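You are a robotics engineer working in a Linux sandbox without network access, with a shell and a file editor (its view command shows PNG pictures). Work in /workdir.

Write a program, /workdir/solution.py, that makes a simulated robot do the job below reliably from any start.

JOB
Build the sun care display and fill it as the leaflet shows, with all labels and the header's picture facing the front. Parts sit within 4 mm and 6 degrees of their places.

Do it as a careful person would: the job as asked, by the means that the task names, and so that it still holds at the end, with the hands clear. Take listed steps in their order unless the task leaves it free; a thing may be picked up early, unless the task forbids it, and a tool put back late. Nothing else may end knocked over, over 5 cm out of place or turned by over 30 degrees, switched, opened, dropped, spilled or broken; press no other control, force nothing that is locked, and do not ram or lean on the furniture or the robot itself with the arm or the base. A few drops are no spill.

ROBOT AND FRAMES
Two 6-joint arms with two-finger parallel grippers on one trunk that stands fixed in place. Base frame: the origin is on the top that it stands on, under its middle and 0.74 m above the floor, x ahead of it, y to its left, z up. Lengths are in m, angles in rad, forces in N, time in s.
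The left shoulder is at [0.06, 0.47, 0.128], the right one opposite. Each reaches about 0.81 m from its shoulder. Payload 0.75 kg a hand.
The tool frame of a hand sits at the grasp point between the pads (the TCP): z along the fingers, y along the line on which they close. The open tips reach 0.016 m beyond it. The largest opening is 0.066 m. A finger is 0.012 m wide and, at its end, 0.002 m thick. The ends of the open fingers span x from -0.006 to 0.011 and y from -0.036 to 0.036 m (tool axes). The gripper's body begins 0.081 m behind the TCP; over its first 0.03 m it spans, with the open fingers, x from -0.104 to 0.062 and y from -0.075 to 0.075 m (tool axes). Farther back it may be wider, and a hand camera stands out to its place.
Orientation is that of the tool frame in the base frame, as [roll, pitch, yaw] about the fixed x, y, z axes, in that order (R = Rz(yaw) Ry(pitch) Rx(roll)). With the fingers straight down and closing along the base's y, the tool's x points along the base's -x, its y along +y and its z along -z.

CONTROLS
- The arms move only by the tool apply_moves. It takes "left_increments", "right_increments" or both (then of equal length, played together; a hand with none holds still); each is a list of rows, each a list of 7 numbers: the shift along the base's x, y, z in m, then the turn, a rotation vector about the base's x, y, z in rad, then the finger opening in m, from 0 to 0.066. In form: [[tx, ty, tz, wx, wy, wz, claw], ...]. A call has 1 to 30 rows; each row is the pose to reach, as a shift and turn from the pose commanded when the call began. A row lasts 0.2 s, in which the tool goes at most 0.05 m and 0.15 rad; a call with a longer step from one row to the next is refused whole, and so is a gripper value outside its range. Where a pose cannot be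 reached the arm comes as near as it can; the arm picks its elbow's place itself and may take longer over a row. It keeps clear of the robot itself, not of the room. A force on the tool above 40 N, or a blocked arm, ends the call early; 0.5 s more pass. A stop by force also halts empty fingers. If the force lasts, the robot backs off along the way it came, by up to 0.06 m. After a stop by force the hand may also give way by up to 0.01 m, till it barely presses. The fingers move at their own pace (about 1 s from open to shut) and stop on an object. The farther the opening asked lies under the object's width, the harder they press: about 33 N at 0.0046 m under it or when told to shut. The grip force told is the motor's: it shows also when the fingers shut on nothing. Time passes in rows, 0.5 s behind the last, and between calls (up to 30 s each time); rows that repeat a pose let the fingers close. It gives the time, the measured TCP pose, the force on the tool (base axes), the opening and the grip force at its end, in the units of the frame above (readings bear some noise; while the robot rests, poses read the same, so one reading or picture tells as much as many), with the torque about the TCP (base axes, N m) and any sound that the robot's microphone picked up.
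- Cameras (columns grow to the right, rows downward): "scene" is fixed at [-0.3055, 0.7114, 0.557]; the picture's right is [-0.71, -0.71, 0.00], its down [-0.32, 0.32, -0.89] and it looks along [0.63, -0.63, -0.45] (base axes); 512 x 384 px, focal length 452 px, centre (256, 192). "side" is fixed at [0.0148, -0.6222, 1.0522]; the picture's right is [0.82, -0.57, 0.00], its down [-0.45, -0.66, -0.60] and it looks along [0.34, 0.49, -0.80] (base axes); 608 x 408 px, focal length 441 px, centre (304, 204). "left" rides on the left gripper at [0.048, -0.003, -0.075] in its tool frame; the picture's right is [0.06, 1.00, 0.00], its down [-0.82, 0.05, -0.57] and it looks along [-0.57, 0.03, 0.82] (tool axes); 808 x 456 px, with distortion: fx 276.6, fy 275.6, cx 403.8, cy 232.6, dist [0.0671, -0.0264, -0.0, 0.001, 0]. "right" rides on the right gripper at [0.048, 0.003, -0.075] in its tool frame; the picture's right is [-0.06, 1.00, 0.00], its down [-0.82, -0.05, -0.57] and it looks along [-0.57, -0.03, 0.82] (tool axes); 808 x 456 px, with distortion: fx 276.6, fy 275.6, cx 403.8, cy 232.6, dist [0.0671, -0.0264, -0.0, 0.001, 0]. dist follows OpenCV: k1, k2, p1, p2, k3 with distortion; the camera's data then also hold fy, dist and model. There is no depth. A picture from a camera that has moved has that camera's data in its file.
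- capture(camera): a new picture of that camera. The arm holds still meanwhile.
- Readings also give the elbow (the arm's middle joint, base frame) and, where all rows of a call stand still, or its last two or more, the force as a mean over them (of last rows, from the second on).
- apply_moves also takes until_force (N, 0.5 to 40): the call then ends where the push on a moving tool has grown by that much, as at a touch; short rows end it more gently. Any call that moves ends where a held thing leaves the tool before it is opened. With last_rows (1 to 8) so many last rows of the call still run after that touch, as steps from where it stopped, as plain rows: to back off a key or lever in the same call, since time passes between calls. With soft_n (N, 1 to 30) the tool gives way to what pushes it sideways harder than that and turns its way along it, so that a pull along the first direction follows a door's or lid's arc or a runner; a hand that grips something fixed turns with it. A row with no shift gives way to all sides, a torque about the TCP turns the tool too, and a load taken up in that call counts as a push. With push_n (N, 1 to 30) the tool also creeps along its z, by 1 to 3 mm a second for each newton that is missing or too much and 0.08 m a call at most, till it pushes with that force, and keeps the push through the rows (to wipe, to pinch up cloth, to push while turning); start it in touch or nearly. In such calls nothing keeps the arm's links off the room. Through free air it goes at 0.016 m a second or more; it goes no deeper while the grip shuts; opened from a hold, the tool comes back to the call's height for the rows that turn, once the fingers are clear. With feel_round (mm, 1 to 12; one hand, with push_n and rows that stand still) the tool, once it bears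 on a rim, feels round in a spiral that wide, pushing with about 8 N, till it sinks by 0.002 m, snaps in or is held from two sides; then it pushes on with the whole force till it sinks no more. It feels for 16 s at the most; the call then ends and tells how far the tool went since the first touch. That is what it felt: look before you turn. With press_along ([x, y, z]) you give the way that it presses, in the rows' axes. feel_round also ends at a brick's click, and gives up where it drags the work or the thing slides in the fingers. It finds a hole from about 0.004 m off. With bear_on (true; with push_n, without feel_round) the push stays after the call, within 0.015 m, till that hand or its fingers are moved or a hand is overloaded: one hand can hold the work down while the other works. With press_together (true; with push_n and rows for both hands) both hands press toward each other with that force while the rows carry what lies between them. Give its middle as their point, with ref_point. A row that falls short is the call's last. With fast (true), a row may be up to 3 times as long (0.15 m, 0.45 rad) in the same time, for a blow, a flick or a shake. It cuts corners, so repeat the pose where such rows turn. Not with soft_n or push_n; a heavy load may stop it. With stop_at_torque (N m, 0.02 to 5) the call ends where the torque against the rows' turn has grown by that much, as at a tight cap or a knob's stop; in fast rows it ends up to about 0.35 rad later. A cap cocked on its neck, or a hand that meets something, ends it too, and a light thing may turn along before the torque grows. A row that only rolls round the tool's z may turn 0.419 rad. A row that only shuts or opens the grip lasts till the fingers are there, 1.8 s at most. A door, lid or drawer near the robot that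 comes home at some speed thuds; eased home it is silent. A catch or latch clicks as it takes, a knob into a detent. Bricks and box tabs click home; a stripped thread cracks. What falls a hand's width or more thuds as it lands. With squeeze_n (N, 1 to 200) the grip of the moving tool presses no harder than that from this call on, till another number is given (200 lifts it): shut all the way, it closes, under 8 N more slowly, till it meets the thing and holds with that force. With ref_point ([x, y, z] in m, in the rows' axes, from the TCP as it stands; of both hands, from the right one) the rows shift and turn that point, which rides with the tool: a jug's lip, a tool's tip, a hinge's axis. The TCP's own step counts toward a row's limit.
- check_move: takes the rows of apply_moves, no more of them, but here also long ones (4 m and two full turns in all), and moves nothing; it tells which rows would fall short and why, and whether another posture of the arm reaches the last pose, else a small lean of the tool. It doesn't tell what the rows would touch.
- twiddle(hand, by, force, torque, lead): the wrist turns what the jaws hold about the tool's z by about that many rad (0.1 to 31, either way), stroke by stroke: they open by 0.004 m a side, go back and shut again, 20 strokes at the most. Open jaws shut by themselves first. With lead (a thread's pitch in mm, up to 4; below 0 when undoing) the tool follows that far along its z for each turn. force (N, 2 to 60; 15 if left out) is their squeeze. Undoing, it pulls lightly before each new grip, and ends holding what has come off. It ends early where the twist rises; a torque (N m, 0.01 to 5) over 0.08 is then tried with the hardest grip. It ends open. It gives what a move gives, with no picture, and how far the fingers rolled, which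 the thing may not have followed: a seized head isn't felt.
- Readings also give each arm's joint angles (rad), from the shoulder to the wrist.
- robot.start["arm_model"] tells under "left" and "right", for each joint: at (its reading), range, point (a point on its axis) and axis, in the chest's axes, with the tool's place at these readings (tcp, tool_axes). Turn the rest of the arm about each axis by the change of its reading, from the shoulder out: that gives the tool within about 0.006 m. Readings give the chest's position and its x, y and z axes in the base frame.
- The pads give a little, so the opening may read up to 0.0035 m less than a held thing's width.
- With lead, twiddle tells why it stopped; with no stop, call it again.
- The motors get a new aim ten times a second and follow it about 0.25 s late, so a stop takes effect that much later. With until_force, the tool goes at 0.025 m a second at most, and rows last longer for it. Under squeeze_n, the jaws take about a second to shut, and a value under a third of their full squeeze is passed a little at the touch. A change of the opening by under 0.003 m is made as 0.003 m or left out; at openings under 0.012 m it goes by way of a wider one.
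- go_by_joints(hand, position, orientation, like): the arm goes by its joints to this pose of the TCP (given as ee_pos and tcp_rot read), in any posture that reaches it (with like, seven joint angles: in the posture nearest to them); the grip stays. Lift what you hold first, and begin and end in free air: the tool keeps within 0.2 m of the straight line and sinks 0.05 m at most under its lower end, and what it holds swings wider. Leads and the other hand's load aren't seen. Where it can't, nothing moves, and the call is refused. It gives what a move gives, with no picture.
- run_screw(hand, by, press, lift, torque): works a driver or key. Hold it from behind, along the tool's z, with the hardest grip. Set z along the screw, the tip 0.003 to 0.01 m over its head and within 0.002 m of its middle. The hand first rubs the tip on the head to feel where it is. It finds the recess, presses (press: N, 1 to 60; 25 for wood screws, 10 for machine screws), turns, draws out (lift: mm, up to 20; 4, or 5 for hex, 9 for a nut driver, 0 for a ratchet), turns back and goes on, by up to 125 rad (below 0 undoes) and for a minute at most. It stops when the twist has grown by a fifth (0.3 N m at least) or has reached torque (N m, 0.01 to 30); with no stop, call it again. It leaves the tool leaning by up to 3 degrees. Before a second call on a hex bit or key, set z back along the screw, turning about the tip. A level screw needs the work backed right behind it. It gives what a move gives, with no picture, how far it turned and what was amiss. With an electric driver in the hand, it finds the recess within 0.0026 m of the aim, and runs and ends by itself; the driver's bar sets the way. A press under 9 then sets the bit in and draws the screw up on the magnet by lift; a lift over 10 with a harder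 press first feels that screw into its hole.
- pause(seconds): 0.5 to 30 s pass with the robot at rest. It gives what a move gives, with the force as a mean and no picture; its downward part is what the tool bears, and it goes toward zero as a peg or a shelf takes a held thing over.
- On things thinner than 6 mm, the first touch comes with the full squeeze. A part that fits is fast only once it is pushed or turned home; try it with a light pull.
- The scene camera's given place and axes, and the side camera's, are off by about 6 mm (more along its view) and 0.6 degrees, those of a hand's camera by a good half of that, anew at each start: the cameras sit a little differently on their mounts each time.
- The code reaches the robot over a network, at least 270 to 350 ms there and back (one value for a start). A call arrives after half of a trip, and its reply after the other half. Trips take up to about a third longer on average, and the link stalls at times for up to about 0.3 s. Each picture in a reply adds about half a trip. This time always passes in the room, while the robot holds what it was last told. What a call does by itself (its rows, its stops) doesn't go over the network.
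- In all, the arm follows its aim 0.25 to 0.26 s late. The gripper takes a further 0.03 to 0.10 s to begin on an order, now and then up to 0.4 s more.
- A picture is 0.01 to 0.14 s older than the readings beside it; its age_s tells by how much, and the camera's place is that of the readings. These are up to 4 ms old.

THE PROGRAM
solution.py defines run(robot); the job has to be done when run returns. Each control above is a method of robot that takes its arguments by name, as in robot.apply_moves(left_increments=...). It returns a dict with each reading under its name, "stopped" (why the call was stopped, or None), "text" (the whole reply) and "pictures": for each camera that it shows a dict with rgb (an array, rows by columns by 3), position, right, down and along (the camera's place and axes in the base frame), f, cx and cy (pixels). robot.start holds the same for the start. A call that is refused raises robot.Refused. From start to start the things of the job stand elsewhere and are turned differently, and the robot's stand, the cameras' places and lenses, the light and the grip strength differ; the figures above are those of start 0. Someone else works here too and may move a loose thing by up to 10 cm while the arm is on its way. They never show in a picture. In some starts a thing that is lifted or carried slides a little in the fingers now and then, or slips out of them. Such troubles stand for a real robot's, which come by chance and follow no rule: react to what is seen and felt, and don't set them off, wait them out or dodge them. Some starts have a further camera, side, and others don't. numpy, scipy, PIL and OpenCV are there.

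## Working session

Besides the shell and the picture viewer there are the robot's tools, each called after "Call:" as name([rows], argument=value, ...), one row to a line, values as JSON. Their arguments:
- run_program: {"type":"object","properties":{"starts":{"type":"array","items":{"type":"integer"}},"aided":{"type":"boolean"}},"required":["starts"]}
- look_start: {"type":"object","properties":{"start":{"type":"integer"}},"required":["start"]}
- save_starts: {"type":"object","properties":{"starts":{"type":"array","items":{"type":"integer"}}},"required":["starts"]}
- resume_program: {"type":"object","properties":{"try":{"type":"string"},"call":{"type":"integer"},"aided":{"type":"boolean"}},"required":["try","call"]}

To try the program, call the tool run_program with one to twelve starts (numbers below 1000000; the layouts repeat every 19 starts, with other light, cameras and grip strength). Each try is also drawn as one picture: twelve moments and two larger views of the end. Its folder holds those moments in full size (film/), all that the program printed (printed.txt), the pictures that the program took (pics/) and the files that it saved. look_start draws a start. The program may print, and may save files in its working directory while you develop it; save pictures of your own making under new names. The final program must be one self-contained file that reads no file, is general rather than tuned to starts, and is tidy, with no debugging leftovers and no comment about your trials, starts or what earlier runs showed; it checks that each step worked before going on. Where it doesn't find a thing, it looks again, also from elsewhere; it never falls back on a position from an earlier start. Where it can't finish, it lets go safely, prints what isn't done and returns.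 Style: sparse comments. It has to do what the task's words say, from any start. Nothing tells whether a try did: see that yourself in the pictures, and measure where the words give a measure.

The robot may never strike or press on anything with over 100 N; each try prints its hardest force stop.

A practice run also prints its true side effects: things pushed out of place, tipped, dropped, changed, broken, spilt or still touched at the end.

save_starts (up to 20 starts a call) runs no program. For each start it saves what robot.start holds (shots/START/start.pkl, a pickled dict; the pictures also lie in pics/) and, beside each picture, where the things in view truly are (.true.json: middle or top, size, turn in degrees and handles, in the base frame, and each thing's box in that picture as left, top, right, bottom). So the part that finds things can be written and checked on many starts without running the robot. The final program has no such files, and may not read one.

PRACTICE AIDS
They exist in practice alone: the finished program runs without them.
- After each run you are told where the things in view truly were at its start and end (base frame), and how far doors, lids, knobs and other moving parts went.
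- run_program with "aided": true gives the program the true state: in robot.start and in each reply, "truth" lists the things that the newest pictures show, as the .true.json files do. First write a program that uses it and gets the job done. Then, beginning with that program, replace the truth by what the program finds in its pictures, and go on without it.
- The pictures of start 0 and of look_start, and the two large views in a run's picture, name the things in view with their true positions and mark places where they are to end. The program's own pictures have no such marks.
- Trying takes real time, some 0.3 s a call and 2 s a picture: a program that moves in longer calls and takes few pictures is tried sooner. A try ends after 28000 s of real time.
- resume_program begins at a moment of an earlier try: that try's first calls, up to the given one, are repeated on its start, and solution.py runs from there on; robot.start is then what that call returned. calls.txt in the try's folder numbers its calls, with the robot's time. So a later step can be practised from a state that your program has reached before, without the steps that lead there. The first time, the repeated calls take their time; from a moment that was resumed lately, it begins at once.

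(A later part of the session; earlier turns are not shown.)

```bash
cd /workdir && cat src/f_arm.py src/g_room.py
```

```text
# ---------------------------------------------------------------- arms

SIDE = {"left": 1, "right": -1}
UPPER, ELBOW_OUT, FORE, HAND, STRETCH = 0.3, 0.0597, 0.2999, 0.1997, 0.6005
LOW = np.array([-1.3, -1.2, 0.42, -2.2, 0.25, -2.95])
HIGH = np.array([1.3, 1.18, 2.85, 2.2, 2.13, 2.95])
OPEN = 0.066
STILL = np.array([0.5, 0.6, 0.8, 1.5, 1.5, 3.0]) * 1e-3


def frames(q, shoulder):
    """Tool poses, elbows and wrists for rows of joint angles."""
    q = np.atleast_2d(q)
    c, s, zero = np.cos(q), np.sin(q), np.zeros(len(q))

    def about(axis, j):
        rows = ([c[:, j], zero, s[:, j], zero, zero + 1, zero, -s[:, j], zero, c[:, j]] if axis == "y" else
                [c[:, j], -s[:, j], zero, s[:, j], c[:, j], zero, zero, zero, zero + 1])
        return np.stack(rows, 1).reshape(-1, 3, 3)

    upper = about("z", 0) @ about("y", 1)
    fore = upper @ about("y", 2)
    elbow = shoulder + upper @ [ELBOW_OUT, 0, UPPER]
    wrist = elbow + fore[:, :, 2] * FORE
    T = np.tile(np.eye(4), (len(q), 1, 1))
    T[:, :3, :3] = fore @ about("z", 3) @ about("y", 4) @ about("z", 5)
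    T[:, :3, 3] = wrist + T[:, :3, 2] * HAND
    return T, elbow, wrist


def angles(T, shoulder):
    """Joint angles for tool poses, with the elbow up; NaN where out of reach."""
    w = T[..., :3, 3] - T[..., :3, 2] * HAND - shoulder
    waist, out = np.arctan2(w[..., 1], w[..., 0]), np.hypot(w[..., 0], w[..., 1])
    a, bend = np.hypot(ELBOW_OUT, UPPER), np.arctan2(ELBOW_OUT, UPPER)
    cos = (out ** 2 + w[..., 2] ** 2 - a * a - FORE ** 2) / (2 * a * FORE)
    e = np.arccos(np.where(np.abs(cos) <= 1, cos, np.nan))
    lift = np.arctan2(out, w[..., 2]) - np.arctan2(FORE * np.sin(e), a + FORE * np.cos(e)) - bend
    pitch = lift + e + bend
    c0, s0, c1, s1 = np.cos(waist), np.sin(waist), np.cos(pitch), np.sin(pitch)
    fore = np.stack([np.stack([c0 * c1, s0 * c1, -s1], -1), np.stack([-s0, c0, 0 * c0], -1),
                     np.stack([c0 * s1, s0 * s1, c1], -1)], -2)
    M = fore @ T[..., :3, :3]
    return np.stack([waist, lift, e + bend, np.arctan2(M[..., 1, 2], M[..., 0, 2]),
                     np.arccos(np.clip(M[..., 2, 2], -1, 1)), np.arctan2(M[..., 2, 1], -M[..., 2, 0])], -1)


def joint_slopes(q, shoulder):
    """How the joints turn as the tool shifts along the base's axes."""
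    T = frames(q, shoulder)[0][0]
    return np.nan_to_num(wrap(angles(np.array([shifted(T, MM * axis) for axis in np.eye(3)]), shoulder) - q)).T / MM


def within(q):
    return ((q >= LOW) & (q <= HIGH)).all(-1)


def eased(tools, shoulder, pivot=PAD):
    """Tool poses, tipped about a point of the tool just so far that the arm reaches them, and the angles that took."""
    out = np.array(tools).reshape(-1, 4, 4)
    centre = out[:, :3, :3] @ pivot + out[:, :3, 3]
    lever, home = out[:, :3, :3] @ (-UP * HAND - pivot), shoulder - centre
    a, b = np.linalg.norm(lever, axis=1), np.linalg.norm(home, axis=1)
    now, most = (np.arccos(np.clip(v / (a * b), -1, 1)) for v in ((lever * home).sum(1), (a * a + b * b - STRETCH ** 2) / 2))
    angle = np.maximum(now - most, 0)
    far = np.flatnonzero(angle)
    if len(far):
        turns = Rotation.from_rotvec(unit(np.cross(lever[far], home[far])) * angle[far, None])
        out[far, :3, :3] = turns.as_matrix() @ out[far, :3, :3]
    out[:, :3, 3] = centre - out[:, :3, :3] @ pivot
    return out.reshape(np.shape(tools)), angle.reshape(np.shape(tools)[:-2])


class Arm:
    """One arm, steered in its joints so that their sag and friction can be made up for."""

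    def __init__(self, robot, hand, belief):
        self.robot, self.hand, self.side = robot, hand, SIDE[hand]
        self.shoulder = np.array(robot.start["arm_model"][hand]["point"][1]) + robot.start["chest position"]
        self.bias = JointErrors(belief, self, None, [0.8, 0.6, 0.8, 1.8, 1.8, 2.5])
        self.wrist = JointErrors(belief, self, self.bias, [0.06, 0.07, 0.07, 0.12, 0.12, 0.12])
        self.camera = Frame(belief, self.wrist, MOUNT[hand], spread(3.5, 0.35))
        self.lens = Errors(belief, [0.007, 1, 1, 0, 0, 0])
        self.reading, self.sample, self.other = None, None, None
        self.aim, self.anchored, self.jaw, self.load, self.grip = None, False, OPEN, None, None
        self.way = np.zeros(6)
        self.drag = np.array([2.7, 18.5, 8.0, 3.0, 4.6, 3.0]) * 1e-3
        self.droop = np.array([0, 4.0, -2.3, 0, 0.9, 0]) * 1e-3
        self.read(robot.start)

    def read(self, reply):
        T = pose(reply[self.hand + "_ee_pos"], Rotation.from_euler("xyz", reply[self.hand + "_tcp_rot"]).as_matrix())
        before, self.reading = self.reading, angles(T, self.shoulder)
        if before is not None:
            turned = np.linalg.norm(self.reading - before)
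            self.wrist.fade(np.exp(-min(0.05, 3 * turned) - 2 * turned))
        self.gap = reply[self.hand + "_finger_gap"]

    def call(self, control, **arguments):
        try:
            reply = getattr(self.robot, control)(**arguments)
        except self.robot.Refused as refusal:
            raise Trouble(f"a move was refused: {refusal}")
        self.read(reply)
        self.other.read(reply)
        return reply

    @property
    def error(self):
        return self.bias.x + self.wrist.x

    @property
    def q(self):
        return self.reading + self.error

    @property
    def tool(self):
        return self.pose_at(self.q)

    @property
    def holding(self):
        return self.load is not None and self.gap > 0.0007

    def pose_at(self, q):
        return frames(q, self.shoulder)[0][0]

    def camera_at(self, reading):
        return self.pose_at(reading + self.bias.x) @ self.camera.local

    def nearest(self, T):
        """Joint angles for a tool pose, which may lean a little if it is too far out."""
        T, angle = eased(T, self.shoulder, self.load.local[:3, 3] if self.load else PAD)
        return angles(T, self.shoulder) * (1 if angle < 0.3 else np.nan)

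    def solve(self, T):
        q = self.nearest(T)
        return q if within(q) else None

    def command(self, q, way):
        """What to ask of the joints so that they come to rest at q when turning these ways."""
        T, elbow, wrist = (v[0] for v in frames(q, self.shoulder))
        out = np.array([np.cos(q[0]), np.sin(q[0]), 0])
        e, w, t = ((p - self.shoulder) @ out for p in (elbow, wrist, T[:3, 3]))
        weight = 3.9 * e + 4.4 * (e + w) + 3.9 * (w + t), 4.4 * (w - e) + 3.9 * (w + t - 2 * e)
        sag = np.array([0, 2.5 * weight[0], 2.4 * weight[1], 0, 0, 0]) * 1e-3 + self.droop
        drag = self.drag * [1, 0.5 + 0.072 * weight[0], 1, 1, 1, 1]
        return q - self.error - sag + drag * way

    def anchor(self):
        """Makes the commanded pose known, leaving the arm where it is. Where that is refused, a guess has to do."""
        if self.anchored:
            return
        self.way, self.aim = np.zeros(6), self.command(self.q, 0)
        T, like = self.pose_at(self.aim), np.insert(self.aim * [-self.side, 1, 1, -self.side, 1, -self.side], 2, 0)
        with suppress(Trouble):
            self.call("go_by_joints", hand=self.hand, position=T[:3, 3].tolist(), like=like.tolist(),
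                      orientation=Rotation.from_matrix(T[:3, :3]).as_euler("xyz").tolist())
            self.anchored = True

    def play(self, aims, jaw=None, **options):
        """Runs joint commands as rows. Returns why they were cut short, or None."""
        self.jaw = self.jaw if jaw is None else float(np.clip(jaw, 0, OPEN))
        rows, last = [], self.aim
        for aim in aims:
            step = offset(self.pose_at(last), self.pose_at(aim))
            n = int(max(np.linalg.norm(step[:3]) / 0.047, np.linalg.norm(step[3:]) / 0.143)) + 1
            rows += [last + (aim - last) * (k + 1) / n for k in range(n)]
            last = aim
        for first in range(0, len(rows), 30):
            part, start = rows[first:first + 30], self.pose_at(self.aim)
            moves = [[*map(float, T[:3, 3] - start[:3, 3]), *map(float, turn_of(T @ inv(start))), self.jaw]
                     for T in frames(part, self.shoulder)[0]]
            reply = self.call("apply_moves", **{self.hand + "_increments": moves}, **options)
            self.aim = part[-1]
            if reply["stopped"] or "out of reach" in reply["text"]:
                self.anchored = False
                self.anchor()
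                return reply["stopped"] or "out of reach"
        return None

    def follow(self, path, speed=1.0, jaw=None, free=True):
        """Goes through joint waypoints, easing in and out.

        A free move ends with the command in the middle of the friction, where the joints do not creep,
        and teaches their droop and drag.
        """
        self.anchor()
        speed = np.repeat(np.broadcast_to(speed, len(path)), 8)
        path = np.vstack([self.q, path])
        fine = np.vstack([np.linspace(a, b, 8, endpoint=False) for a, b in zip(path, path[1:])] + [path[-1]])
        T = frames(fine, self.shoulder)[0]
        shift = np.linalg.norm(np.diff(T[:, :3, 3], axis=0), axis=1)
        angle = Rotation.from_matrix(T[1:, :3, :3] @ T[:-1, :3, :3].transpose(0, 2, 1)).magnitude()
        length = np.r_[0, np.cumsum(np.maximum(shift / 0.04, angle / 0.13) / speed + 1e-9)]
        n = int(np.ceil(length[-1])) + 2
        pace = np.minimum(1, np.minimum(np.arange(n) + 0.7, np.arange(n)[::-1] + 0.35) / 2)
        marks = np.cumsum(pace) / pace.sum() * length[-1]
        rows = np.vstack([self.q, np.stack([np.interp(marks, length, fine[:, j]) for j in range(6)], 1)])
        aims = []
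        for k in range(1, n + 1):
            coming = rows[min(k + 2, n)] - rows[max(min(k - 1, n - 4), 0)]
            self.way = np.where(np.abs(coming) > STILL, np.sign(coming), self.way)
            if k == 1:
                aims.append((self.aim + self.command(rows[0], self.way)) / 2)
            aims.append(self.command(rows[k], self.way))
        stopped = self.play(aims + [aims[-1], aims[-1], self.command(rows[-1], 0)] * free, jaw)
        if free and not stopped:
            miss = np.clip(aims[-1] - self.command(self.q, self.way), -0.006, 0.006)
            miss *= (rows[-1] - rows[max(n - 6, 0)]) * self.way > 0.01
            self.droop -= 0.1 * miss
            self.drag = np.maximum(self.drag + 0.04 * miss * self.way, 0)
            self.way = np.zeros(6)
        return stopped

    def line(self, *poses, speed=0.4, jaw=None, free=True):
        """Goes straight from one tool pose to the next."""
        path = []
        for start, end in zip((self.tool, *poses), poses):
            step = offset(start, end)
            n = int(np.linalg.norm(step[:3]) / 0.015 + np.linalg.norm(step[3:]) / 0.1) + 1
            path += [self.nearest(between(start, end, (k + 1) / n)) for k in range(n)]
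        if np.isnan(path).any() or np.abs(np.diff([self.q, *path], axis=0)).max() > 1:
            raise Trouble("the way is out of reach")
        stopped = self.follow(path, speed, jaw, free)
        if stopped:
            raise Trouble("the arm stopped: " + stopped)

    def settle(self, T, point, tolerance, tries=2):
        """Corrects till a point of the tool is within a tolerance (mm, base axes) of its place under T."""
        for _ in range(tries):
            if (np.abs(apply(T, point) - apply(self.tool, point)) < np.array(tolerance) * MM).all():
                return
            self.line(T, speed=0.1)

    def set_jaw(self, jaw, **options):
        self.anchor()
        return self.play([self.aim], jaw, **options)

    def view(self, picture):
        view = View(picture, self.lens.x)
        view.arm, view.reading = self, self.reading
        mask_fingers(view, self.camera.local, self.gap)
        return view

    def look(self):
        return self.view(self.robot.capture(camera=self.hand)["pictures"][self.hand])


# ---------------------------------------------------------------- keeping clear

# x, y, z and radius in mm; for a finger y counts outward from its pad
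FINGER = np.array([(1.5, 1, 13, 2.5), (6.5, 1, 13, 2.5), (-1.5, 2.5, 6, 3.5), (8.5, 2.5, 6, 3.5), (-4, 4.5, -4, 4.5),
                   (10, 4.5, -4, 4.5), (-8, 7.5, -16, 6.5), (12, 7.5, -16, 6.5), (-13, 11, -30, 8.5), (15, 11, -30, 8.5),
                   (-18, 15, -46, 11), (17, 15, -46, 11), (-13, 17, -66, 14), (8, 17, -66, 14)]) * MM
BODY = np.array([(x, y, -96, 18) for x in (-19, 9) for y in (-60, -30, 0, 30, 60)]
                + [(x, y, -124, 26) for x in (-80, -103) for y in (-13, 13)]
                + [(47, 0, -88, 16), (28, 0, -93, 14), (-50, 0, -128, 20), (-8, 0, -122, 32), (0, 0, -165, 36), (0, 0, -200, 38)]) * MM
BODY_SOLIDS = [Solid(lattice(*sides) * MM) for sides in (
    ((-35, 25), (-77, 77), (-105, -78)), ((20, 62), (-10, 10), (-100, -75)),
    ((-127, -30), (-35, 35), (-147, -100)), ((-40, 30), (-30, 30), (-230, -100)))]
FIXED = [Solid(np.vstack([ellipse(r, r, z, x, y, 12) for r, z, x, y in rings]) * MM) for rings in (
    [(56, 0, 0, 0), (56, 45, 0, 0), (46, 80, 15, -5)], [(42, 50, 25, -10), (42, 700, -187, -10)])]
FEET = [Solid(np.vstack([ellipse(r, r, z, n=12) for r, z in rings]) * MM) for rings in (
    [(120, 0), (120, 80)], [(90, 0), (90, 150), (60, 180)])]
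# An empty hand travels above the things on the table; a load is carried low, in case it slips.
TRAVEL, CARRY = 0.135, 0.035


def hand_balls(gap):
    fingers = [(FINGER + [0, gap / 2, 0, 0]) * [1, s, 1, 1] for s in (-1, 1)]
    return np.vstack(fingers + [BODY])


def arm_bodies(arm, q=None):
    """An arm as (pose, solids), as it stands or at other joint angles."""
    q = arm.q if q is None else q
    T, elbow, wrist = (v[0] for v in frames(q, arm.shoulder))
    finger = np.vstack([lattice((-1, 9), (0, 2), [16]), lattice((-32, 30), (6, 28), [-52]), lattice((-26, 20), (6, 30), [-78])])
    fingers = [Solid((finger * MM + [0, arm.gap / 2, 0]) * [1, s, 1]) for s in (-1, 1)]
    cube = lattice(*[(-0.036, 0.036)] * 3) @ rz(q[0]).T
    bend = elbow - rz(q[0]) @ ry(q[1]) @ X_AXIS * ELBOW_OUT
    links = [Solid(np.vstack([a + cube, b + cube])) for a, b in ((arm.shoulder, bend), (bend, elbow), (elbow, wrist))]
    return [(T, fingers + BODY_SOLIDS), (np.eye(4), links)]


class Room:
    """What an arm has to keep clear of: bodies given as (pose, solids), the table and itself."""

    REACH = 0.06

    def __init__(self, arm, bodies):
        self.arm, self.solids = arm, []
        for T, solids in bodies:
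            for solid in solids:
                corners = apply(T, solid.corners)
                self.solids.append((corners.min(0), corners.max(0), (solid.planes @ inv(T)).T))

    def gaps(self, points, radii):
        """How far balls are from the bodies."""
        flat, radii = points.reshape(-1, 3), np.broadcast_to(radii, points.shape[:-1]).ravel()
        axes, reach = flat.T.copy(), radii + self.REACH
        above, below = axes + reach, axes - reach
        gaps = np.full(len(flat), self.REACH)
        for low, high, planes in self.solids:
            near = np.flatnonzero((below[2] < high[2]) & (above[1] > low[1]) & (below[1] < high[1])
                                  & (above[0] > low[0]) & (below[0] < high[0]) & (above[2] > low[2]))
            if len(near):
                gaps[near] = np.minimum(gaps[near], (flat[near] @ planes[:3] + planes[3]).max(1) - radii[near])
        return gaps.reshape(points.shape[:-1])

    def clearance(self, q, balls):
        """For rows of joint angles: the least gap, the height of the hand's lowest point, and the tool poses."""
        T, elbow, wrist = frames(q, self.arm.shoulder)
        points = apply_all(T, balls[:, :3])
        forearm = elbow[:, None] + np.linspace(0, 0.82, 6)[:, None] * (wrist - elbow)[:, None]
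        gap = self.gaps(np.concatenate([points, forearm], 1), np.r_[balls[:, 3], np.full(6, 0.037)]).min(1)
        upper, away = elbow - self.arm.shoulder, points - self.arm.shoulder
        along = np.clip((away * upper[:, None]).sum(2) / (upper * upper).sum(1)[:, None], 0, 1)
        own = np.linalg.norm(away - along[..., None] * upper[:, None], axis=2) - balls[:, 3] - 0.04
        outward = 0.3 * (1.11 - self.arm.side * np.atleast_2d(q)[:, 0])
        return np.min([gap, own.min(1), outward], axis=0), (points[..., 2] - balls[:, 3]).min(1), T

    def route(self, goal, balls, up=None):
        """Joint waypoints to a goal that keep well clear, with a speed for each; None if there are none."""
        start, rng, height = self.arm.q, np.random.default_rng(0), TRAVEL if up is None else CARRY
        share = (1 - np.cos(np.linspace(0, np.pi, 30))) / 2
        knots = np.array([0, 0.06, 0.3, 0.7, 0.94, 1])
        hats = np.stack([np.interp(share, knots, row) for row in np.eye(6)[1:-1]], 1)
        ends = [self.clearance(q, balls) for q in (start, goal)]
        first, last = (min(gap[0], low[0]) for gap, low, _ in ends)
        tilt = 0 if up is None else max(np.arccos(np.clip(T[0, 2, :3] @ up, -1, 1)) for _, _, T in ends)

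        def judge(bends):
            paths = start + share[:, None] * (goal - start) + hats @ bends
            paths[:, 1:-1] = np.clip(paths[:, 1:-1], LOW, HIGH)
            gap, low, T = (v.reshape(paths.shape[:2] + v.shape[1:]) for v in self.clearance(paths.reshape(-1, 6), balls))
            move = np.diff(T, axis=1)
            shift = np.linalg.norm(move[..., :3, 3], axis=2)
            step = shift + 0.08 * np.linalg.norm(move[..., :3, :3], axis=(2, 3))
            gone = np.pad(np.cumsum(step, 1), ((0, 0), (1, 0)))
            needed = np.minimum(0.014, np.minimum(first + 0.12 * gone, last + 0.12 * (gone[:, -1:] - gone))) - 0.0015
            short = np.maximum(needed - np.minimum(gap, low), 0).max(1)
            price = 1 + 12 * np.maximum(1 - gap / 0.05, 0) ** 2
            if up is not None:
                price += 6 * np.maximum(np.arccos(np.clip(T[..., 2, :3] @ up, -1, 1)) - tilt, 0) ** 2
                price += 30 * np.maximum(low - CARRY, 0)
            sweep = np.linalg.norm(move[..., :2, 3], axis=2) + 0.5 * (step - shift)
            cost = ((price[:, 1:] + price[:, :-1]) / 2 * step + 25 * np.clip(1 - low[:, 1:] / height, 0, 0.4) * sweep).sum(1)
            return cost + 300 * short + 3 * (short > 0), short, paths, np.minimum(gap, low)

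        def bend(share, rise, straight):
            q = start + share * (goal - start)
            T = self.arm.pose_at(q)
            line = (1 - share) * ends[0][2][0, :3, 3] + share * ends[1][2][0, :3, 3]
            bent = self.arm.solve(shifted(T, UP * rise + (line - T[:3, 3]) * straight))
            return bent - q if bent is not None else np.array([0, -2.0, 0.6, 0, 1.0, 0]) * rise

        pool = [np.zeros((4, 6))]
        for a, b in ((a, b) for a in (0.015, 0.05, 0.11, 0.2) for b in (0.015, 0.05, 0.11, 0.2)):
            rises = a, 0.7 * a + 0.3 * b, 0.3 * a + 0.7 * b, b
            pool.append([bend(s, rise, 1) for s, rise in zip(knots[1:], rises)])
            up0, up1, way = bend(0, a, 0), bend(1, b, 0), goal - start
            pool.append([up0 - 0.06 * way, 0.7 * up0 + 0.3 * up1, 0.3 * up0 + 0.7 * up1, up1 + 0.06 * way])
        slopes = np.array([joint_slopes(start + s * (goal - start), self.arm.shoulder) for s in knots[1:-1]])
        pool, size, n = np.array(pool), 0.25, 60
        for turns in range(24):
            cost, short, paths, gap = judge(pool)
            order = np.argsort(cost)
            best = order[0]
            if short[best] == 0 and (turns >= (4 if up is None else 20) or gap[best].min() > 0.045 and not pool[best].any()):
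                return paths[best], np.interp(gap[best], [0.005, 0.045], [0.25, 1.0])
            noise = rng.normal(size=(n, 4, 6)) * (rng.random((n, 4, 1)) < 0.5)
            noise += rng.normal(size=(n, 1, 6)) * [[0.2], [0.7], [0.7], [0.2]]
            noise[::2] = np.clip(np.einsum("kij,nkj->nki", slopes, 0.3 * noise[::2, :, :3]), -2, 2)
            children = pool[order[rng.integers(0, 4, n)]] + noise * size * rng.random((n, 1, 1)) ** 2
            pool = np.vstack([pool[order[:4]], children])
            size *= 1.08 if short[best] else 0.75 if up is None else 0.95
        return None
```

```bash
cd /workdir && cat src/h_eyes.py
```

```text
# ---------------------------------------------------------------- finding things

ON_TABLE = spread([3, 3, 0.15], [0.08, 0.08, 4])
BUMPED = spread([2, 2, 0], [0, 0, 2])
IN_SLOT = spread([0.8, 0.8, 0.4], [1.5, 0.6, 1.0])
SWAY = spread(0, [0.6, 0, 0])
SPIN = spread(0, [0, 0, 1.5])
PARK = np.array([-0.35, -0.35, 1.45, 0, 1.9, 0])
# waist angle toward the middle, distance from the shoulder, heading and lean
SURVEY = {"left": [(62, 0.40, 35, 12), (68, 0.36, 95, 5), (45, 0.42, 5, 10), (50, 0.20, 60, 0), (25, 0.17, 5, 0), (55, 0.33, -45, 0)],
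          "right": [(62, 0.40, 35, 12), (68, 0.36, 95, 5), (45, 0.44, 20, 10), (50, 0.20, 60, 0), (66, 0.24, 135, 0),
                    (15, 0.34, 0, 0), (10, 0.17, 10, 0), (-15, 0.30, 50, 0)]}


class Thing(Frame):
    """faced: its front is known. fallen: its ends may be swapped. missed: it did not show where it should.

    tried: from where its label was looked for. failed: the arms and grips that did not work on it.
    """

    def __init__(self, belief, kind):
        super().__init__(belief)
        self.kind, self.home, self.depth = kind, None, 0.0
        self.known, self.faced, self.fallen, self.missed = False, True, False, False
        self.tried, self.failed = [], []

    @property
    def middle(self):
        return apply(self.T, self.kind.shape.middle)

    @property
    def standing(self):
        return lean_of(self.T) < 0.3

    @property
    def held(self):
        return isinstance(self.parent, JointErrors)

    @property
    def oriented(self):
        return self.faced and (self.kind.ink is None or self.belief.doubt(self.parent, self)[5, 5] < (2 * DEG) ** 2)

    def swap(self, R):
        return pose(self.kind.shape.middle, R) @ pose(-self.kind.shape.middle)

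    def turn_by(self, R):
        """Swaps sides or ends that look alike."""
        A = adjoint(inv(self.swap(R)))
        self.put(self.parent, self.local @ self.swap(R), A @ self.belief.doubt(self.parent, self) @ A.T)

    def wish(self, eyes):
        """How good places are for reading which way the thing faces."""
        kind, back = self.kind, inv(self.T)
        ways = unit(apply(back, eyes) - kind.shape.middle)
        if self.faced:
            return 4 * np.minimum(-ways[:, 1], 0.7) * (kind.ink is not None)
        if not kind.round:
            return 4 * np.minimum(np.abs(ways[:, 1]), 0.75)
        fresh = np.minimum(1, 1.3 - ways[:, 1])
        for eye in self.tried:
            fresh = np.minimum(fresh, (1 - unit(ways[:, :2]) @ unit(apply(back, eye)[:2])) / 1.3)
        return 5 * fresh + 3 * np.minimum(np.hypot(*ways[:, :2].T), 0.8)


class Cell:
    """The arms, the things on the table, and the means to see them."""

    def __init__(self, robot):
        self.belief, self.things = Belief(), []
        self.arms = self.left, self.right = [Arm(robot, hand, self.belief) for hand in SIDE]
        self.left.other, self.right.other = self.right, self.left
        self.rng = np.random.default_rng(0)
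        self.plinth = self.add(PLINTH)
        for arm in self.arms:
            arm.sample = arm.view(robot.start["pictures"][arm.hand])

    def add(self, kind):
        self.things.append(Thing(self.belief, kind))
        return self.things[-1]

    def bodies(self, without=(), arm=None, moved=None):
        """Everything solid as (pose, solids); with an arm given, the other arm too."""
        bodies = [((moved or {}).get(t, t.T), t.kind.shape.solids) for t in self.things if t.known and t not in without]
        bodies += [(np.eye(4), FIXED)] + [(pose(a.shoulder * [1, 1, 0]), FEET) for a in self.arms]
        return bodies + (arm_bodies(arm.other) if arm else [])

    def blockers(self, camera, bodies):
        back = inv(camera)
        return [(back @ T, solids) for T, solids in bodies]

    # ---- moving about

    def go(self, arm, q, needed=True):
        if q is None:
            raise Trouble("a pose is out of reach")
        balls, up = hand_balls(arm.gap), None
        if arm.load:
            hull = apply(arm.load.local, arm.load.kind.hull)
            balls, up = np.vstack([balls, np.c_[hull, np.full(len(hull), MM)]]), arm.load.local[:3, 2]
        route = Room(arm, self.bodies([arm.load], arm)).route(q, balls, up)
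        if route is None:
            if needed:
                raise Trouble("there is no clear way")
            return False
        stopped = arm.follow(route[0][1:], route[1][1:] * (0.75 if arm.load else 1.0))
        if stopped:
            raise Trouble("the arm stopped: " + stopped)
        return True

    def park(self, arm):
        q = PARK * [-arm.side, 1, 1, 1, 1, 1]
        if np.abs(arm.q - q).max() > 0.1:
            self.go(arm, q)

    def viewpoint(self, arm, thing, base=None, keys=None, avoid=()):
        """The joint angles from which a picture tells most about a thing's key points, relative to a base."""
        shape, T, mount = thing.kind.shape, thing.T, arm.camera.local
        if keys is None:
            keys = shape.corners * ([0, 0, 1] if thing.kind.round else 1)
        centre, size = apply(T, (keys.min(0) + keys.max(0)) / 2), np.linalg.norm(np.ptp(keys, axis=0))
        n = 2500
        heading, lean, aim = (self.rng.uniform(a, b, n) * DEG for a, b in ((0, 360), (0, 62), (12, 36)))
        R = Rotation.from_euler("yz", np.c_[np.pi - lean, heading]).as_matrix()
        ray = R[:, :, 2] * np.cos(aim)[:, None] - R[:, :, 0] * np.sin(aim)[:, None]
        tools = np.tile(np.eye(4), (n, 1, 1))
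        tools[:, :3, :3] = R
        tools[:, :3, 3] = centre - ray * (0.11 + 0.2 * size + 0.25 * self.rng.random((n, 1)) ** 2) - R @ mount[:3, 3]
        q = angles(tools, arm.shoulder)
        q = q[within(q)]
        if not len(q):
            return None
        gap, low, tools = Room(arm, [*self.bodies((), arm), *avoid]).clearance(q, hand_balls(OPEN))
        eyes = (tools @ mount)[:, :3, 3]
        merit = -0.12 * np.abs(q - arm.q).sum(1) - 5 * np.maximum(TRAVEL - low, 0) - 20 * np.maximum(0.04 - gap, 0)
        merit += thing.wish(eyes)
        rough = merit - np.log(np.linalg.norm(eyes - centre, axis=1)) + self.rng.normal(0, 0.5, len(q))
        order = [k for k in np.argsort(-rough) if gap[k] > 0.022 and low[k] > 0.04][:36]
        doubt = self.belief.doubt(base, thing) + spread(0.3, 0.2)
        lever = np.vstack([np.c_[np.eye(3), np.cross(p, np.eye(3))] * [[1], [1], [0.6]] for p in keys])
        watched = [(t, self.bodies([t], arm)) for t in (thing, base) if t]
        best = None, -np.inf
        for k in order:
            camera, infos = tools[k] @ mount, [0.0, 0.0]
            for j, (t, bodies) in enumerate(watched):
                X = inv(camera) @ t.T
                index, _, normals, _ = arm.sample.trace(t.kind.shape, X, self.blockers(camera, bodies))
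                if len(index) < 35:
                    break
                J = arm.sample.slopes(t.kind.shape.points[index], X, normals) @ adjoint(inv(t.T) @ T)
                infos[j] = J.T @ J * min(1.0, 40 / len(J)) * 2
            if np.ndim(infos[0]):
                shake = np.linalg.inv(np.linalg.inv(spread(0.8, 0.2)) + infos[1])
                info = np.linalg.solve(np.eye(6) + infos[0] @ shake, infos[0])
                left = np.linalg.solve(np.eye(6) + doubt @ info, doubt)
                value = merit[k] - np.log(np.trace(lever @ left @ lever.T))
                if value > best[1]:
                    best = q[k], value
        return best[0]

    def look(self, arm, *things):
        """Takes a picture and follows the things in it. Returns it, and what became of each."""
        view = arm.look()
        if arm.load is None and arm.gap > OPEN - 0.003:
            arm.sample = view
        return view, [self.track(view, thing) for thing in things]

    # ---- reading pictures

    def fit(self, view, kind, X, doubt, blockers, beyond_doubt=0.85):
        """A trustworthy fit, False if the thing is not there, None if the picture cannot tell."""
        if len(view.trace(kind.shape, X, blockers)[0]) < 30:
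            return None
        fit = view.find(kind.shape, X, doubt, blockers)
        if not fit or fit.count < 20 or fit.surprise > 18 or fit.share < (0.5 if kind in (SUPPORT, STAND) else 0.6):
            return False
        for colour, points in list(kind.paint.items())[:int(fit.share < beyond_doubt)]:
            points = apply(fit.X, points)
            shown, right = view.coloured(colour, points[view.sees(points, blockers)], faintly=True)
            edge_on = kind is HEADER and unit(inv(fit.X)[:3, 3] - kind.shape.middle)[1] > -0.3
            if shown.sum() > 3 and right.sum() < 0.4 * shown.sum() and not edge_on:
                return False
        return fit

    def fit_at(self, view, kind, T, doubt):
        """The same for a pose on the table, in a picture that may be older."""
        camera, shake, A = view.arm.camera_at(view.reading), spread(10, 2.5), adjoint(inv(T) @ self.plinth.T)
        if self.plinth.known:
            shake = A @ self.belief.doubt(view.arm.camera, self.plinth) @ A.T
        return self.fit(view, kind, inv(camera) @ T, doubt + 2 * shake, self.blockers(camera, self.bodies()))

    def track(self, view, thing, worst=None):
        """Takes in what the newest picture tells of a thing. Returns whether it shows, or None if it cannot.

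        If it fits badly, it is also looked for as far off as it may be at worst.
        """
        camera = view.arm.camera
        if thing.depth:
            thing.loosen(SWAY * (thing.kind is HEADER))
            worst = 4 * IN_SLOT
        X, doubt = self.belief.relate(camera, thing)[0], 2 * self.belief.doubt(camera, thing) + spread(0.3, 0.15)
        blockers = self.blockers(camera.T, self.bodies([thing], view.arm))
        fit = self.fit(view, thing.kind, X, doubt, blockers, 0.68)
        if fit is None:
            return None
        if worst is not None and (not fit or fit.share < 0.7):
            other = self.fit(view, thing.kind, X, doubt + 2 * worst, blockers, 0.75)
            if other and other.count >= 45 and (not fit or other.merit > fit.merit + 0.1):
                thing.loosen(worst)
                fit = other
        thing.missed = not fit
        if fit:
            self.belief.see(view.arm, thing, fit)
            if thing.kind.ink is not None:
                self.read_label(view, thing, fit.X, blockers)
            elif not thing.faced and not thing.held:
                self.read_patch(view, thing, fit.X, blockers)
        return bool(fit)

    def read_patch(self, view, thing, X, blockers):
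        """Tells a thing's front from its back, and after a fall its top from its foot."""
        kind, image, found = thing.kind, view.balanced(), []
        for end in [ry(0), ry(np.pi)][:1 + (thing.fallen and kind in (CARTON, BALM))]:
            eye = unit(inv(X @ thing.swap(end))[:3, 3] - kind.shape.middle)
            side = rz(np.arctan2(eye[0], -eye[1]) if kind.round else np.pi * (eye[1] > 0))
            patches = [apply(X @ thing.swap(end @ side), points * MM) for points in kind.patch[:2]]
            if (eye @ side)[1] < -0.5 and min(view.sees(points, blockers, MM).mean() for points in patches) > 0.9:
                colours = [view.sample(view.project(points), image).mean(0) + 1e-3 for points in patches]
                mark, plain = (1.001 - colour.min() / colour.max() for colour in colours)
                found += [end @ side @ rz(np.pi * k) for k, (a, b) in enumerate(kind.patch[2:]) if a < mark / plain < b]
        if len(found) == 1:
            thing.turn_by(found[0])
            thing.faced, thing.fallen = True, False

    def read_label(self, view, thing, X, blockers):
        """Finds how a bottle is turned from its lettering."""
        around, z = np.meshgrid(np.arange(360) * DEG, np.arange(56, 31, -1.0))
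        normals = np.stack([np.sin(around), -np.cos(around), 0 * z], -1)
        points, eye = (normals * 16.9 + UP * z[..., None]) * MM, inv(X)[:3, 3]
        shown = view.sees(apply(X, points.reshape(-1, 3)), blockers, MM).reshape(z.shape).all(0)
        weight = np.clip(((unit(eye - points) * normals).sum(2)[12] - 0.25) * 2.5, 0, 1) * shown
        grey = view.sample(view.project(apply(X, points)), view.smooth())[..., :2].mean(2)
        ink = 1 - grey / (grey[[0, 1, -1]].mean(0) + 1)
        ink = np.array([ink[a:b].mean(0) for a, b in ((3, 7), (7, 12), (14, 18), (18, 23))])
        model = np.array([np.interp(np.arange(-54, 55), np.arange(-42, 43, 2), line, 0, 0) for line in thing.kind.ink])
        window = (np.arange(360)[:, None] + np.arange(-54, 55)) % 360
        w, seen = weight[window][:, None], ink[:, window].transpose(1, 0, 2)
        seen, model = (v - (v * w).sum((1, 2), keepdims=True) / (4 * w.sum(2, keepdims=True) + 1e-9) for v in (seen, model[None]))
        power = (w * model ** 2).sum((1, 2))
        agree = (w * seen * model).sum((1, 2))
        match = agree / np.sqrt(power * (w * seen ** 2).sum((1, 2)) + 1e-9)
        cover = weight[window][:, 20:-20].mean(1)
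        match[(cover < 0.15) | (agree < 0.012 * power)] = 0
        k = match.argmax()
        thing.tried.append(apply(thing.T, eye))
        turned = wrap(k * DEG)
        news = not thing.faced or abs(turned) > 20 * DEG
        if match[k] > 0.72 + 0.03 * news and cover[k] > 0.28 + 0.07 * news and not (news and thing.held):
            if news:
                thing.turn_by(rz(turned))
                thing.loosen(spread(0, [0, 0, 20]))
            self.belief.assume(view.arm.camera, thing, X @ pose(R=rz(turned)), spread(50, [50, 50, 1 / cover[k]]))
            thing.faced = True

    def relief(self):
        """A function that tells how high the known things stand at given points."""
        top, cell = np.zeros((500, 700), np.float32), 0.003
        for corners in sorted((apply(T, s.corners) for T, solids in self.bodies() for s in solids), key=lambda c: c[:, 2].max()):
            outline = np.round(corners[:, 1::-1] / cell + [350, 150]).astype(np.int32)
            cv2.fillConvexPoly(top, cv2.convexHull(outline), float(corners[:, 2].max()))
        return lambda p: top[tuple(np.clip(np.round(p[..., k] / cell).astype(int) + o, 0, top.shape[k] - 1)
                                   for k, o in enumerate((150, 350)))]

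    def likeness(self, kind, T, eyes):
        """How well poses explain a kind's colours in the pictures, or its edges if it is as pale as the table."""
        total = 0
        for view, back in eyes:
            X, value = back @ T, 0
            for colour, points in kind.paint.items():
                shown, right = view.coloured(colour, apply_all(X, points))
                value = value + (right.mean(1) - 0.5 * shown.mean(1)) / len(kind.paint)
            if kind is SUPPORT:
                a, b = (view.project(apply_all(X, points)) for points in kind.rim)
                value = (view.ridge(a, b - a).mean(1) - 0.15) * shown.mean(1) - (shown & ~right).mean(1)
            else:
                value -= 0.6 * view.coloured(kind.colour, apply_all(X, kind.halo))[1].mean(1)
            if kind in (HEADER, LEAFLET):
                value *= (X[:, :3, 1] * X[:, :3, 3]).sum(1) > 0
            total = total + np.maximum(value, -0.15)
        return total

    def seeds(self, kind, rests, eyes, near, height):
        """Rows of x, y, yaw, two tilts and a rest from which to start a search."""
        if kind is SUPPORT:
            n = 120000
            spots = near[:2] + self.rng.normal(size=(n, 2)) * self.rng.uniform(0.03, 0.11, (n, 1))
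            tilts = self.rng.normal(0, 0.25, (n, 2)) * (self.rng.random((n, 1)) < 0.3)
            return np.c_[spots, self.rng.uniform(-np.pi, np.pi, n), tilts, np.ones(n)]
        seeds, grid = [np.zeros((0, 6))], lattice(np.arange(-0.08, 0.8, 0.008), np.arange(-0.75, 0.72, 0.008), [0])
        grid[:, 2] = height(grid)
        for k, rest in enumerate(rests):
            for anchor in apply(rest, self.rng.permutation(kind.paint[kind.colour])[:3]):
                lift = anchor[2] - min(apply(rest, kind.hull)[:, 2].min(), 0)
                votes = [view.coloured(kind.colour, apply(back, grid + UP * lift)) for view, back in eyes]
                votes = np.maximum(sum(1.3 * right - 0.3 * shown for shown, right in votes), 0) ** 2
                if votes.any():
                    spots = grid[self.rng.choice(len(grid), 900, p=votes / votes.sum())]
                    yaw = self.rng.uniform(-np.pi, np.pi, 900)
                    spots -= Rotation.from_rotvec(yaw[:, None] * UP).apply(anchor)
                    seeds.append(np.c_[spots[:, :2], yaw, np.zeros((900, 2)), np.full(900, k)])
        return np.vstack(seeds)

    def guesses(self, kind, views, near=None):
        """The poses that best explain the pictures, with their scores.

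        A thing that was lost near a point may lie on its side or on other things; else it stands on the table.
        """
        eyes = [(view, inv(view.arm.camera_at(view.reading))) for view in views]
        fallen = near is not None
        masked = [t for t in self.things if t.known and (look_alike(kind, t.kind) or fallen and t.kind is HEADER)]
        for view, back in eyes:
            view.cover([apply(back @ t.T, t.kind.shape.corners) for t in masked])
        rests, height = (kind.rests, self.relief()) if fallen else (kind.rests[:1], lambda p: 0)
        core, room = kind.shape.middle + 0.94 * (kind.hull - kind.shape.middle), Room(self.right, self.bodies())

        def poses(x):
            R = Rotation.from_euler("zxy", x[:, 2:5]).as_matrix()
            T = np.tile(np.eye(4), (len(x), 1, 1))
            T[:, :3, :3], T[:, :2, 3] = R, x[:, :2]
            T = T @ rests[x[:, 5].astype(int)]
            if not fallen:
                return T, 0
            points = apply_all(T, kind.hull)
            gaps = points[..., 2] - height(apply_all(T, core))
            T[:, 2, 3] -= gaps.min(1)
            # At rest, it bears on something on every side of its middle.
            sides = (points - (T @ np.r_[kind.shape.middle, 1])[:, None, :3]) @ ellipse(1, 1, 0, n=8).T > -0.008
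            return T, np.where(sides, gaps[..., None], 1).min(1).max(1) - gaps.min(1)

        def score(x):
            T, hover = poses(x)
            middles = (T @ np.r_[kind.shape.middle, 1])[:, :3]
            value = self.likeness(kind, T, eyes) - 0.1 * np.hypot(*x[:, 3:5].T) - 9 * (room.gaps(middles, 0) < 0)
            if fallen:
                value -= np.maximum(np.linalg.norm(middles - near, axis=1) - 0.3, 0) + 20 * np.maximum(hover - 0.003, 0)
            return np.c_[value, middles]

        x, value = self.seeds(kind, rests, eyes, near, height), []
        for size in (1, 0.8, 0.6, 0.35, 0.2, 0) if len(x) else ():
            scores, best = np.vstack([score(part) for part in np.array_split(x, 1 + len(x) // 4000)]), []
            left = np.argsort(-scores[:, 0])
            while len(left) and len(best) < (24 if fallen else 8):
                k = left[0]
                best.append(k)
                turned = np.abs(wrap((x[left, 2] - x[k, 2]) * (1 if x[k, 5] else kind.turns * (not kind.round))))
                apart = np.linalg.norm(scores[left, 1:] - scores[k, 1:], axis=1) > 0.03
                left = left[apart | (x[left, 5] != x[k, 5]) | (turned > 0.5)]
            value, x = scores[best, 0], x[best]
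            if size:
                step = self.rng.normal(size=(80 * len(x), 6)) * size * [0.014, 0.014, 0.25, 0.25, 0.25, 0]
                step[:, 3:5] *= fallen & (self.rng.random((len(step), 1)) < 0.4)
                x = np.vstack([x, np.repeat(x, 80, 0) + step])
        for view in views:
            view.cover([])
        return [(v, poses(row[None])[0][0]) for v, row in zip(value, x) if v > 0.12]

    def search(self, thing, views, near=None):
        """Looks for a thing anywhere in these pictures. If it stays unknown, it is left at the best guess."""
        kind, thing.known, best = thing.kind, False, (0, None, False)
        cameras, guesses = [view.arm.camera_at(view.reading) for view in views], self.guesses(kind, views, near)
        for value, T in guesses[:5] if near is None else guesses:
            stands, A, fits = lean_of(T) < 0.03, adjoint(pose(R=T[:3, :3].T)), []
            doubt = A @ (spread([6, 6, 1], [0.4, 0.4, 8]) if stands else spread([6, 6, 4], 9)) @ A.T
            doubt += spread(0, [2 * (kind is HEADER), 0, 0])
            for k in np.argsort([np.linalg.norm(camera[:3, 3] - T[:3, 3]) for camera in cameras]):
                fit = self.fit_at(views[k], kind, T, doubt)
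                if fit is not None:
                    fits.append((fit.merit, fit.share, cameras[k] @ fit.X) if fit else (0, 0, T))
                if len(fits) == 3:
                    break
            merits, shares, places = zip(*fits, (0, 0, T))
            sure = max(merits) > 0 if near is None else max(shares) > 0.74 and np.count_nonzero(shares) > 1
            if (sure or kind is BALL) and value + 3 * sum(merits) > best[0]:
                found = places[np.argmax(merits)]
                best = value + 3 * sum(merits), upright(found, T[2, 3]) if stands else found, stands
        _, T, stands = best
        if T is None:
            if guesses:
                thing.put(None, guesses[0][1], ON_TABLE)
            return False
        thing.put(None, T, ON_TABLE + spread(0, [2 * (kind is HEADER), 0, 0]) if stands else spread(3, 5))
        thing.known, thing.missed, thing.tried, thing.depth = True, False, [], 0.0
        thing.fallen |= not thing.standing
        thing.faced = kind.ink is None and (kind.patch is None or kind is BALM and not thing.fallen)
        return True

    # ---- getting to know the table

    def survey_pose(self, arm, waist, reach, heading, lean):
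        way = rz(-arm.side * waist * DEG) @ X_AXIS
        return arm.solve(pose(arm.shoulder * [1, 1, 0] + way * reach + UP * 0.31, pointing(-arm.side * heading * DEG, lean * DEG)))

    def survey(self, arm, stations):
        """Pictures from high up; the plinth in them shows how far off the arm's readings are."""
        views = []
        for station in stations:
            q = self.survey_pose(arm, *station)
            if q is not None:
                self.go(arm, q)
                views.append(self.look(arm)[0])
                if not self.plinth.known and self.search(self.plinth, views[-1:]):
                    self.plinth.loosen(spread([20, 20, 0], [0, 0, 4]))
                if self.plinth.known:
                    self.track(views[-1], self.plinth)
        return views

    def calibrate(self, arm):
        """Finds the camera's seat from the fingertips."""
        for _ in range(3):
            view = View(arm.robot.capture(camera=arm.hand)["pictures"][arm.hand], arm.lens.x)
            X, doubt = self.belief.relate(arm.camera, arm.wrist)[0], self.belief.doubt(arm.camera, arm.wrist)
            fit = view.find(finger_edges(arm.gap), X, doubt)
            if fit and fit.share > 0.6:
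                self.belief.see(arm, arm.wrist, fit)
                return
            self.go(arm, self.survey_pose(arm, 20, 0.3, self.rng.uniform(0, 60), 0))
        raise Trouble("the fingertips do not show")

    def watch(self, view, thing):
        """Follows the loose things around a thing, so that it shows if one was moved."""
        for other in self.things:
            if other.known and other.parent is None and other not in (thing, thing.parent) and other.kind not in (LEAFLET, BALL):
                if np.linalg.norm(other.middle - thing.middle) < 0.27:
                    other.loosen(BUMPED / 16)
                    self.track(view, other)

    def relocate(self, thing):
        """Finds a thing that is not where it was, from near its last place and then from farther off."""
        near, views, thing.known = thing.middle * [1, 1, 0], [], False
        arm = self.left if near[1] > 0 else self.right
        heading = self.rng.uniform(-np.pi, np.pi)
        for attempt in range(14):
            arm = arm.other if attempt in (6, 10) else arm
            self.park(arm.other)
            room, heading = Room(arm, self.bodies((), arm)), heading + 2.2
            focus = near + self.rng.normal(0, 0.012 * attempt, 3) if attempt % 3 == 2 else thing.middle
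            for k in range(300):
                way, out = rz(heading + self.rng.normal(0, 0.01 * k)) @ X_AXIS, self.rng.uniform(0.03, 0.14 + 0.001 * k)
                spot = focus * [1, 1, 0] - way * out + UP * self.rng.uniform(0.19, 0.31)
                q = arm.solve(pose(spot, pointing(np.arctan2(way[1], way[0]), self.rng.uniform(0, 3 * out))))
                if q is not None and room.clearance(q, hand_balls(OPEN))[0][0] > 0.04:
                    if self.go(arm, q, needed=False):
                        views.append(self.look(arm)[0])
                        self.watch(views[-1], thing)
                        for other in self.things:
                            other.known &= not (other.missed and other.parent is None and len(other.kind.grips))
                    break
            if len(views) >= 3 and self.search(thing, views[-5:], near if len(thing.kind.grips) else None):
                return
        raise Trouble(f"the {thing.kind.name} is nowhere to be seen")
```

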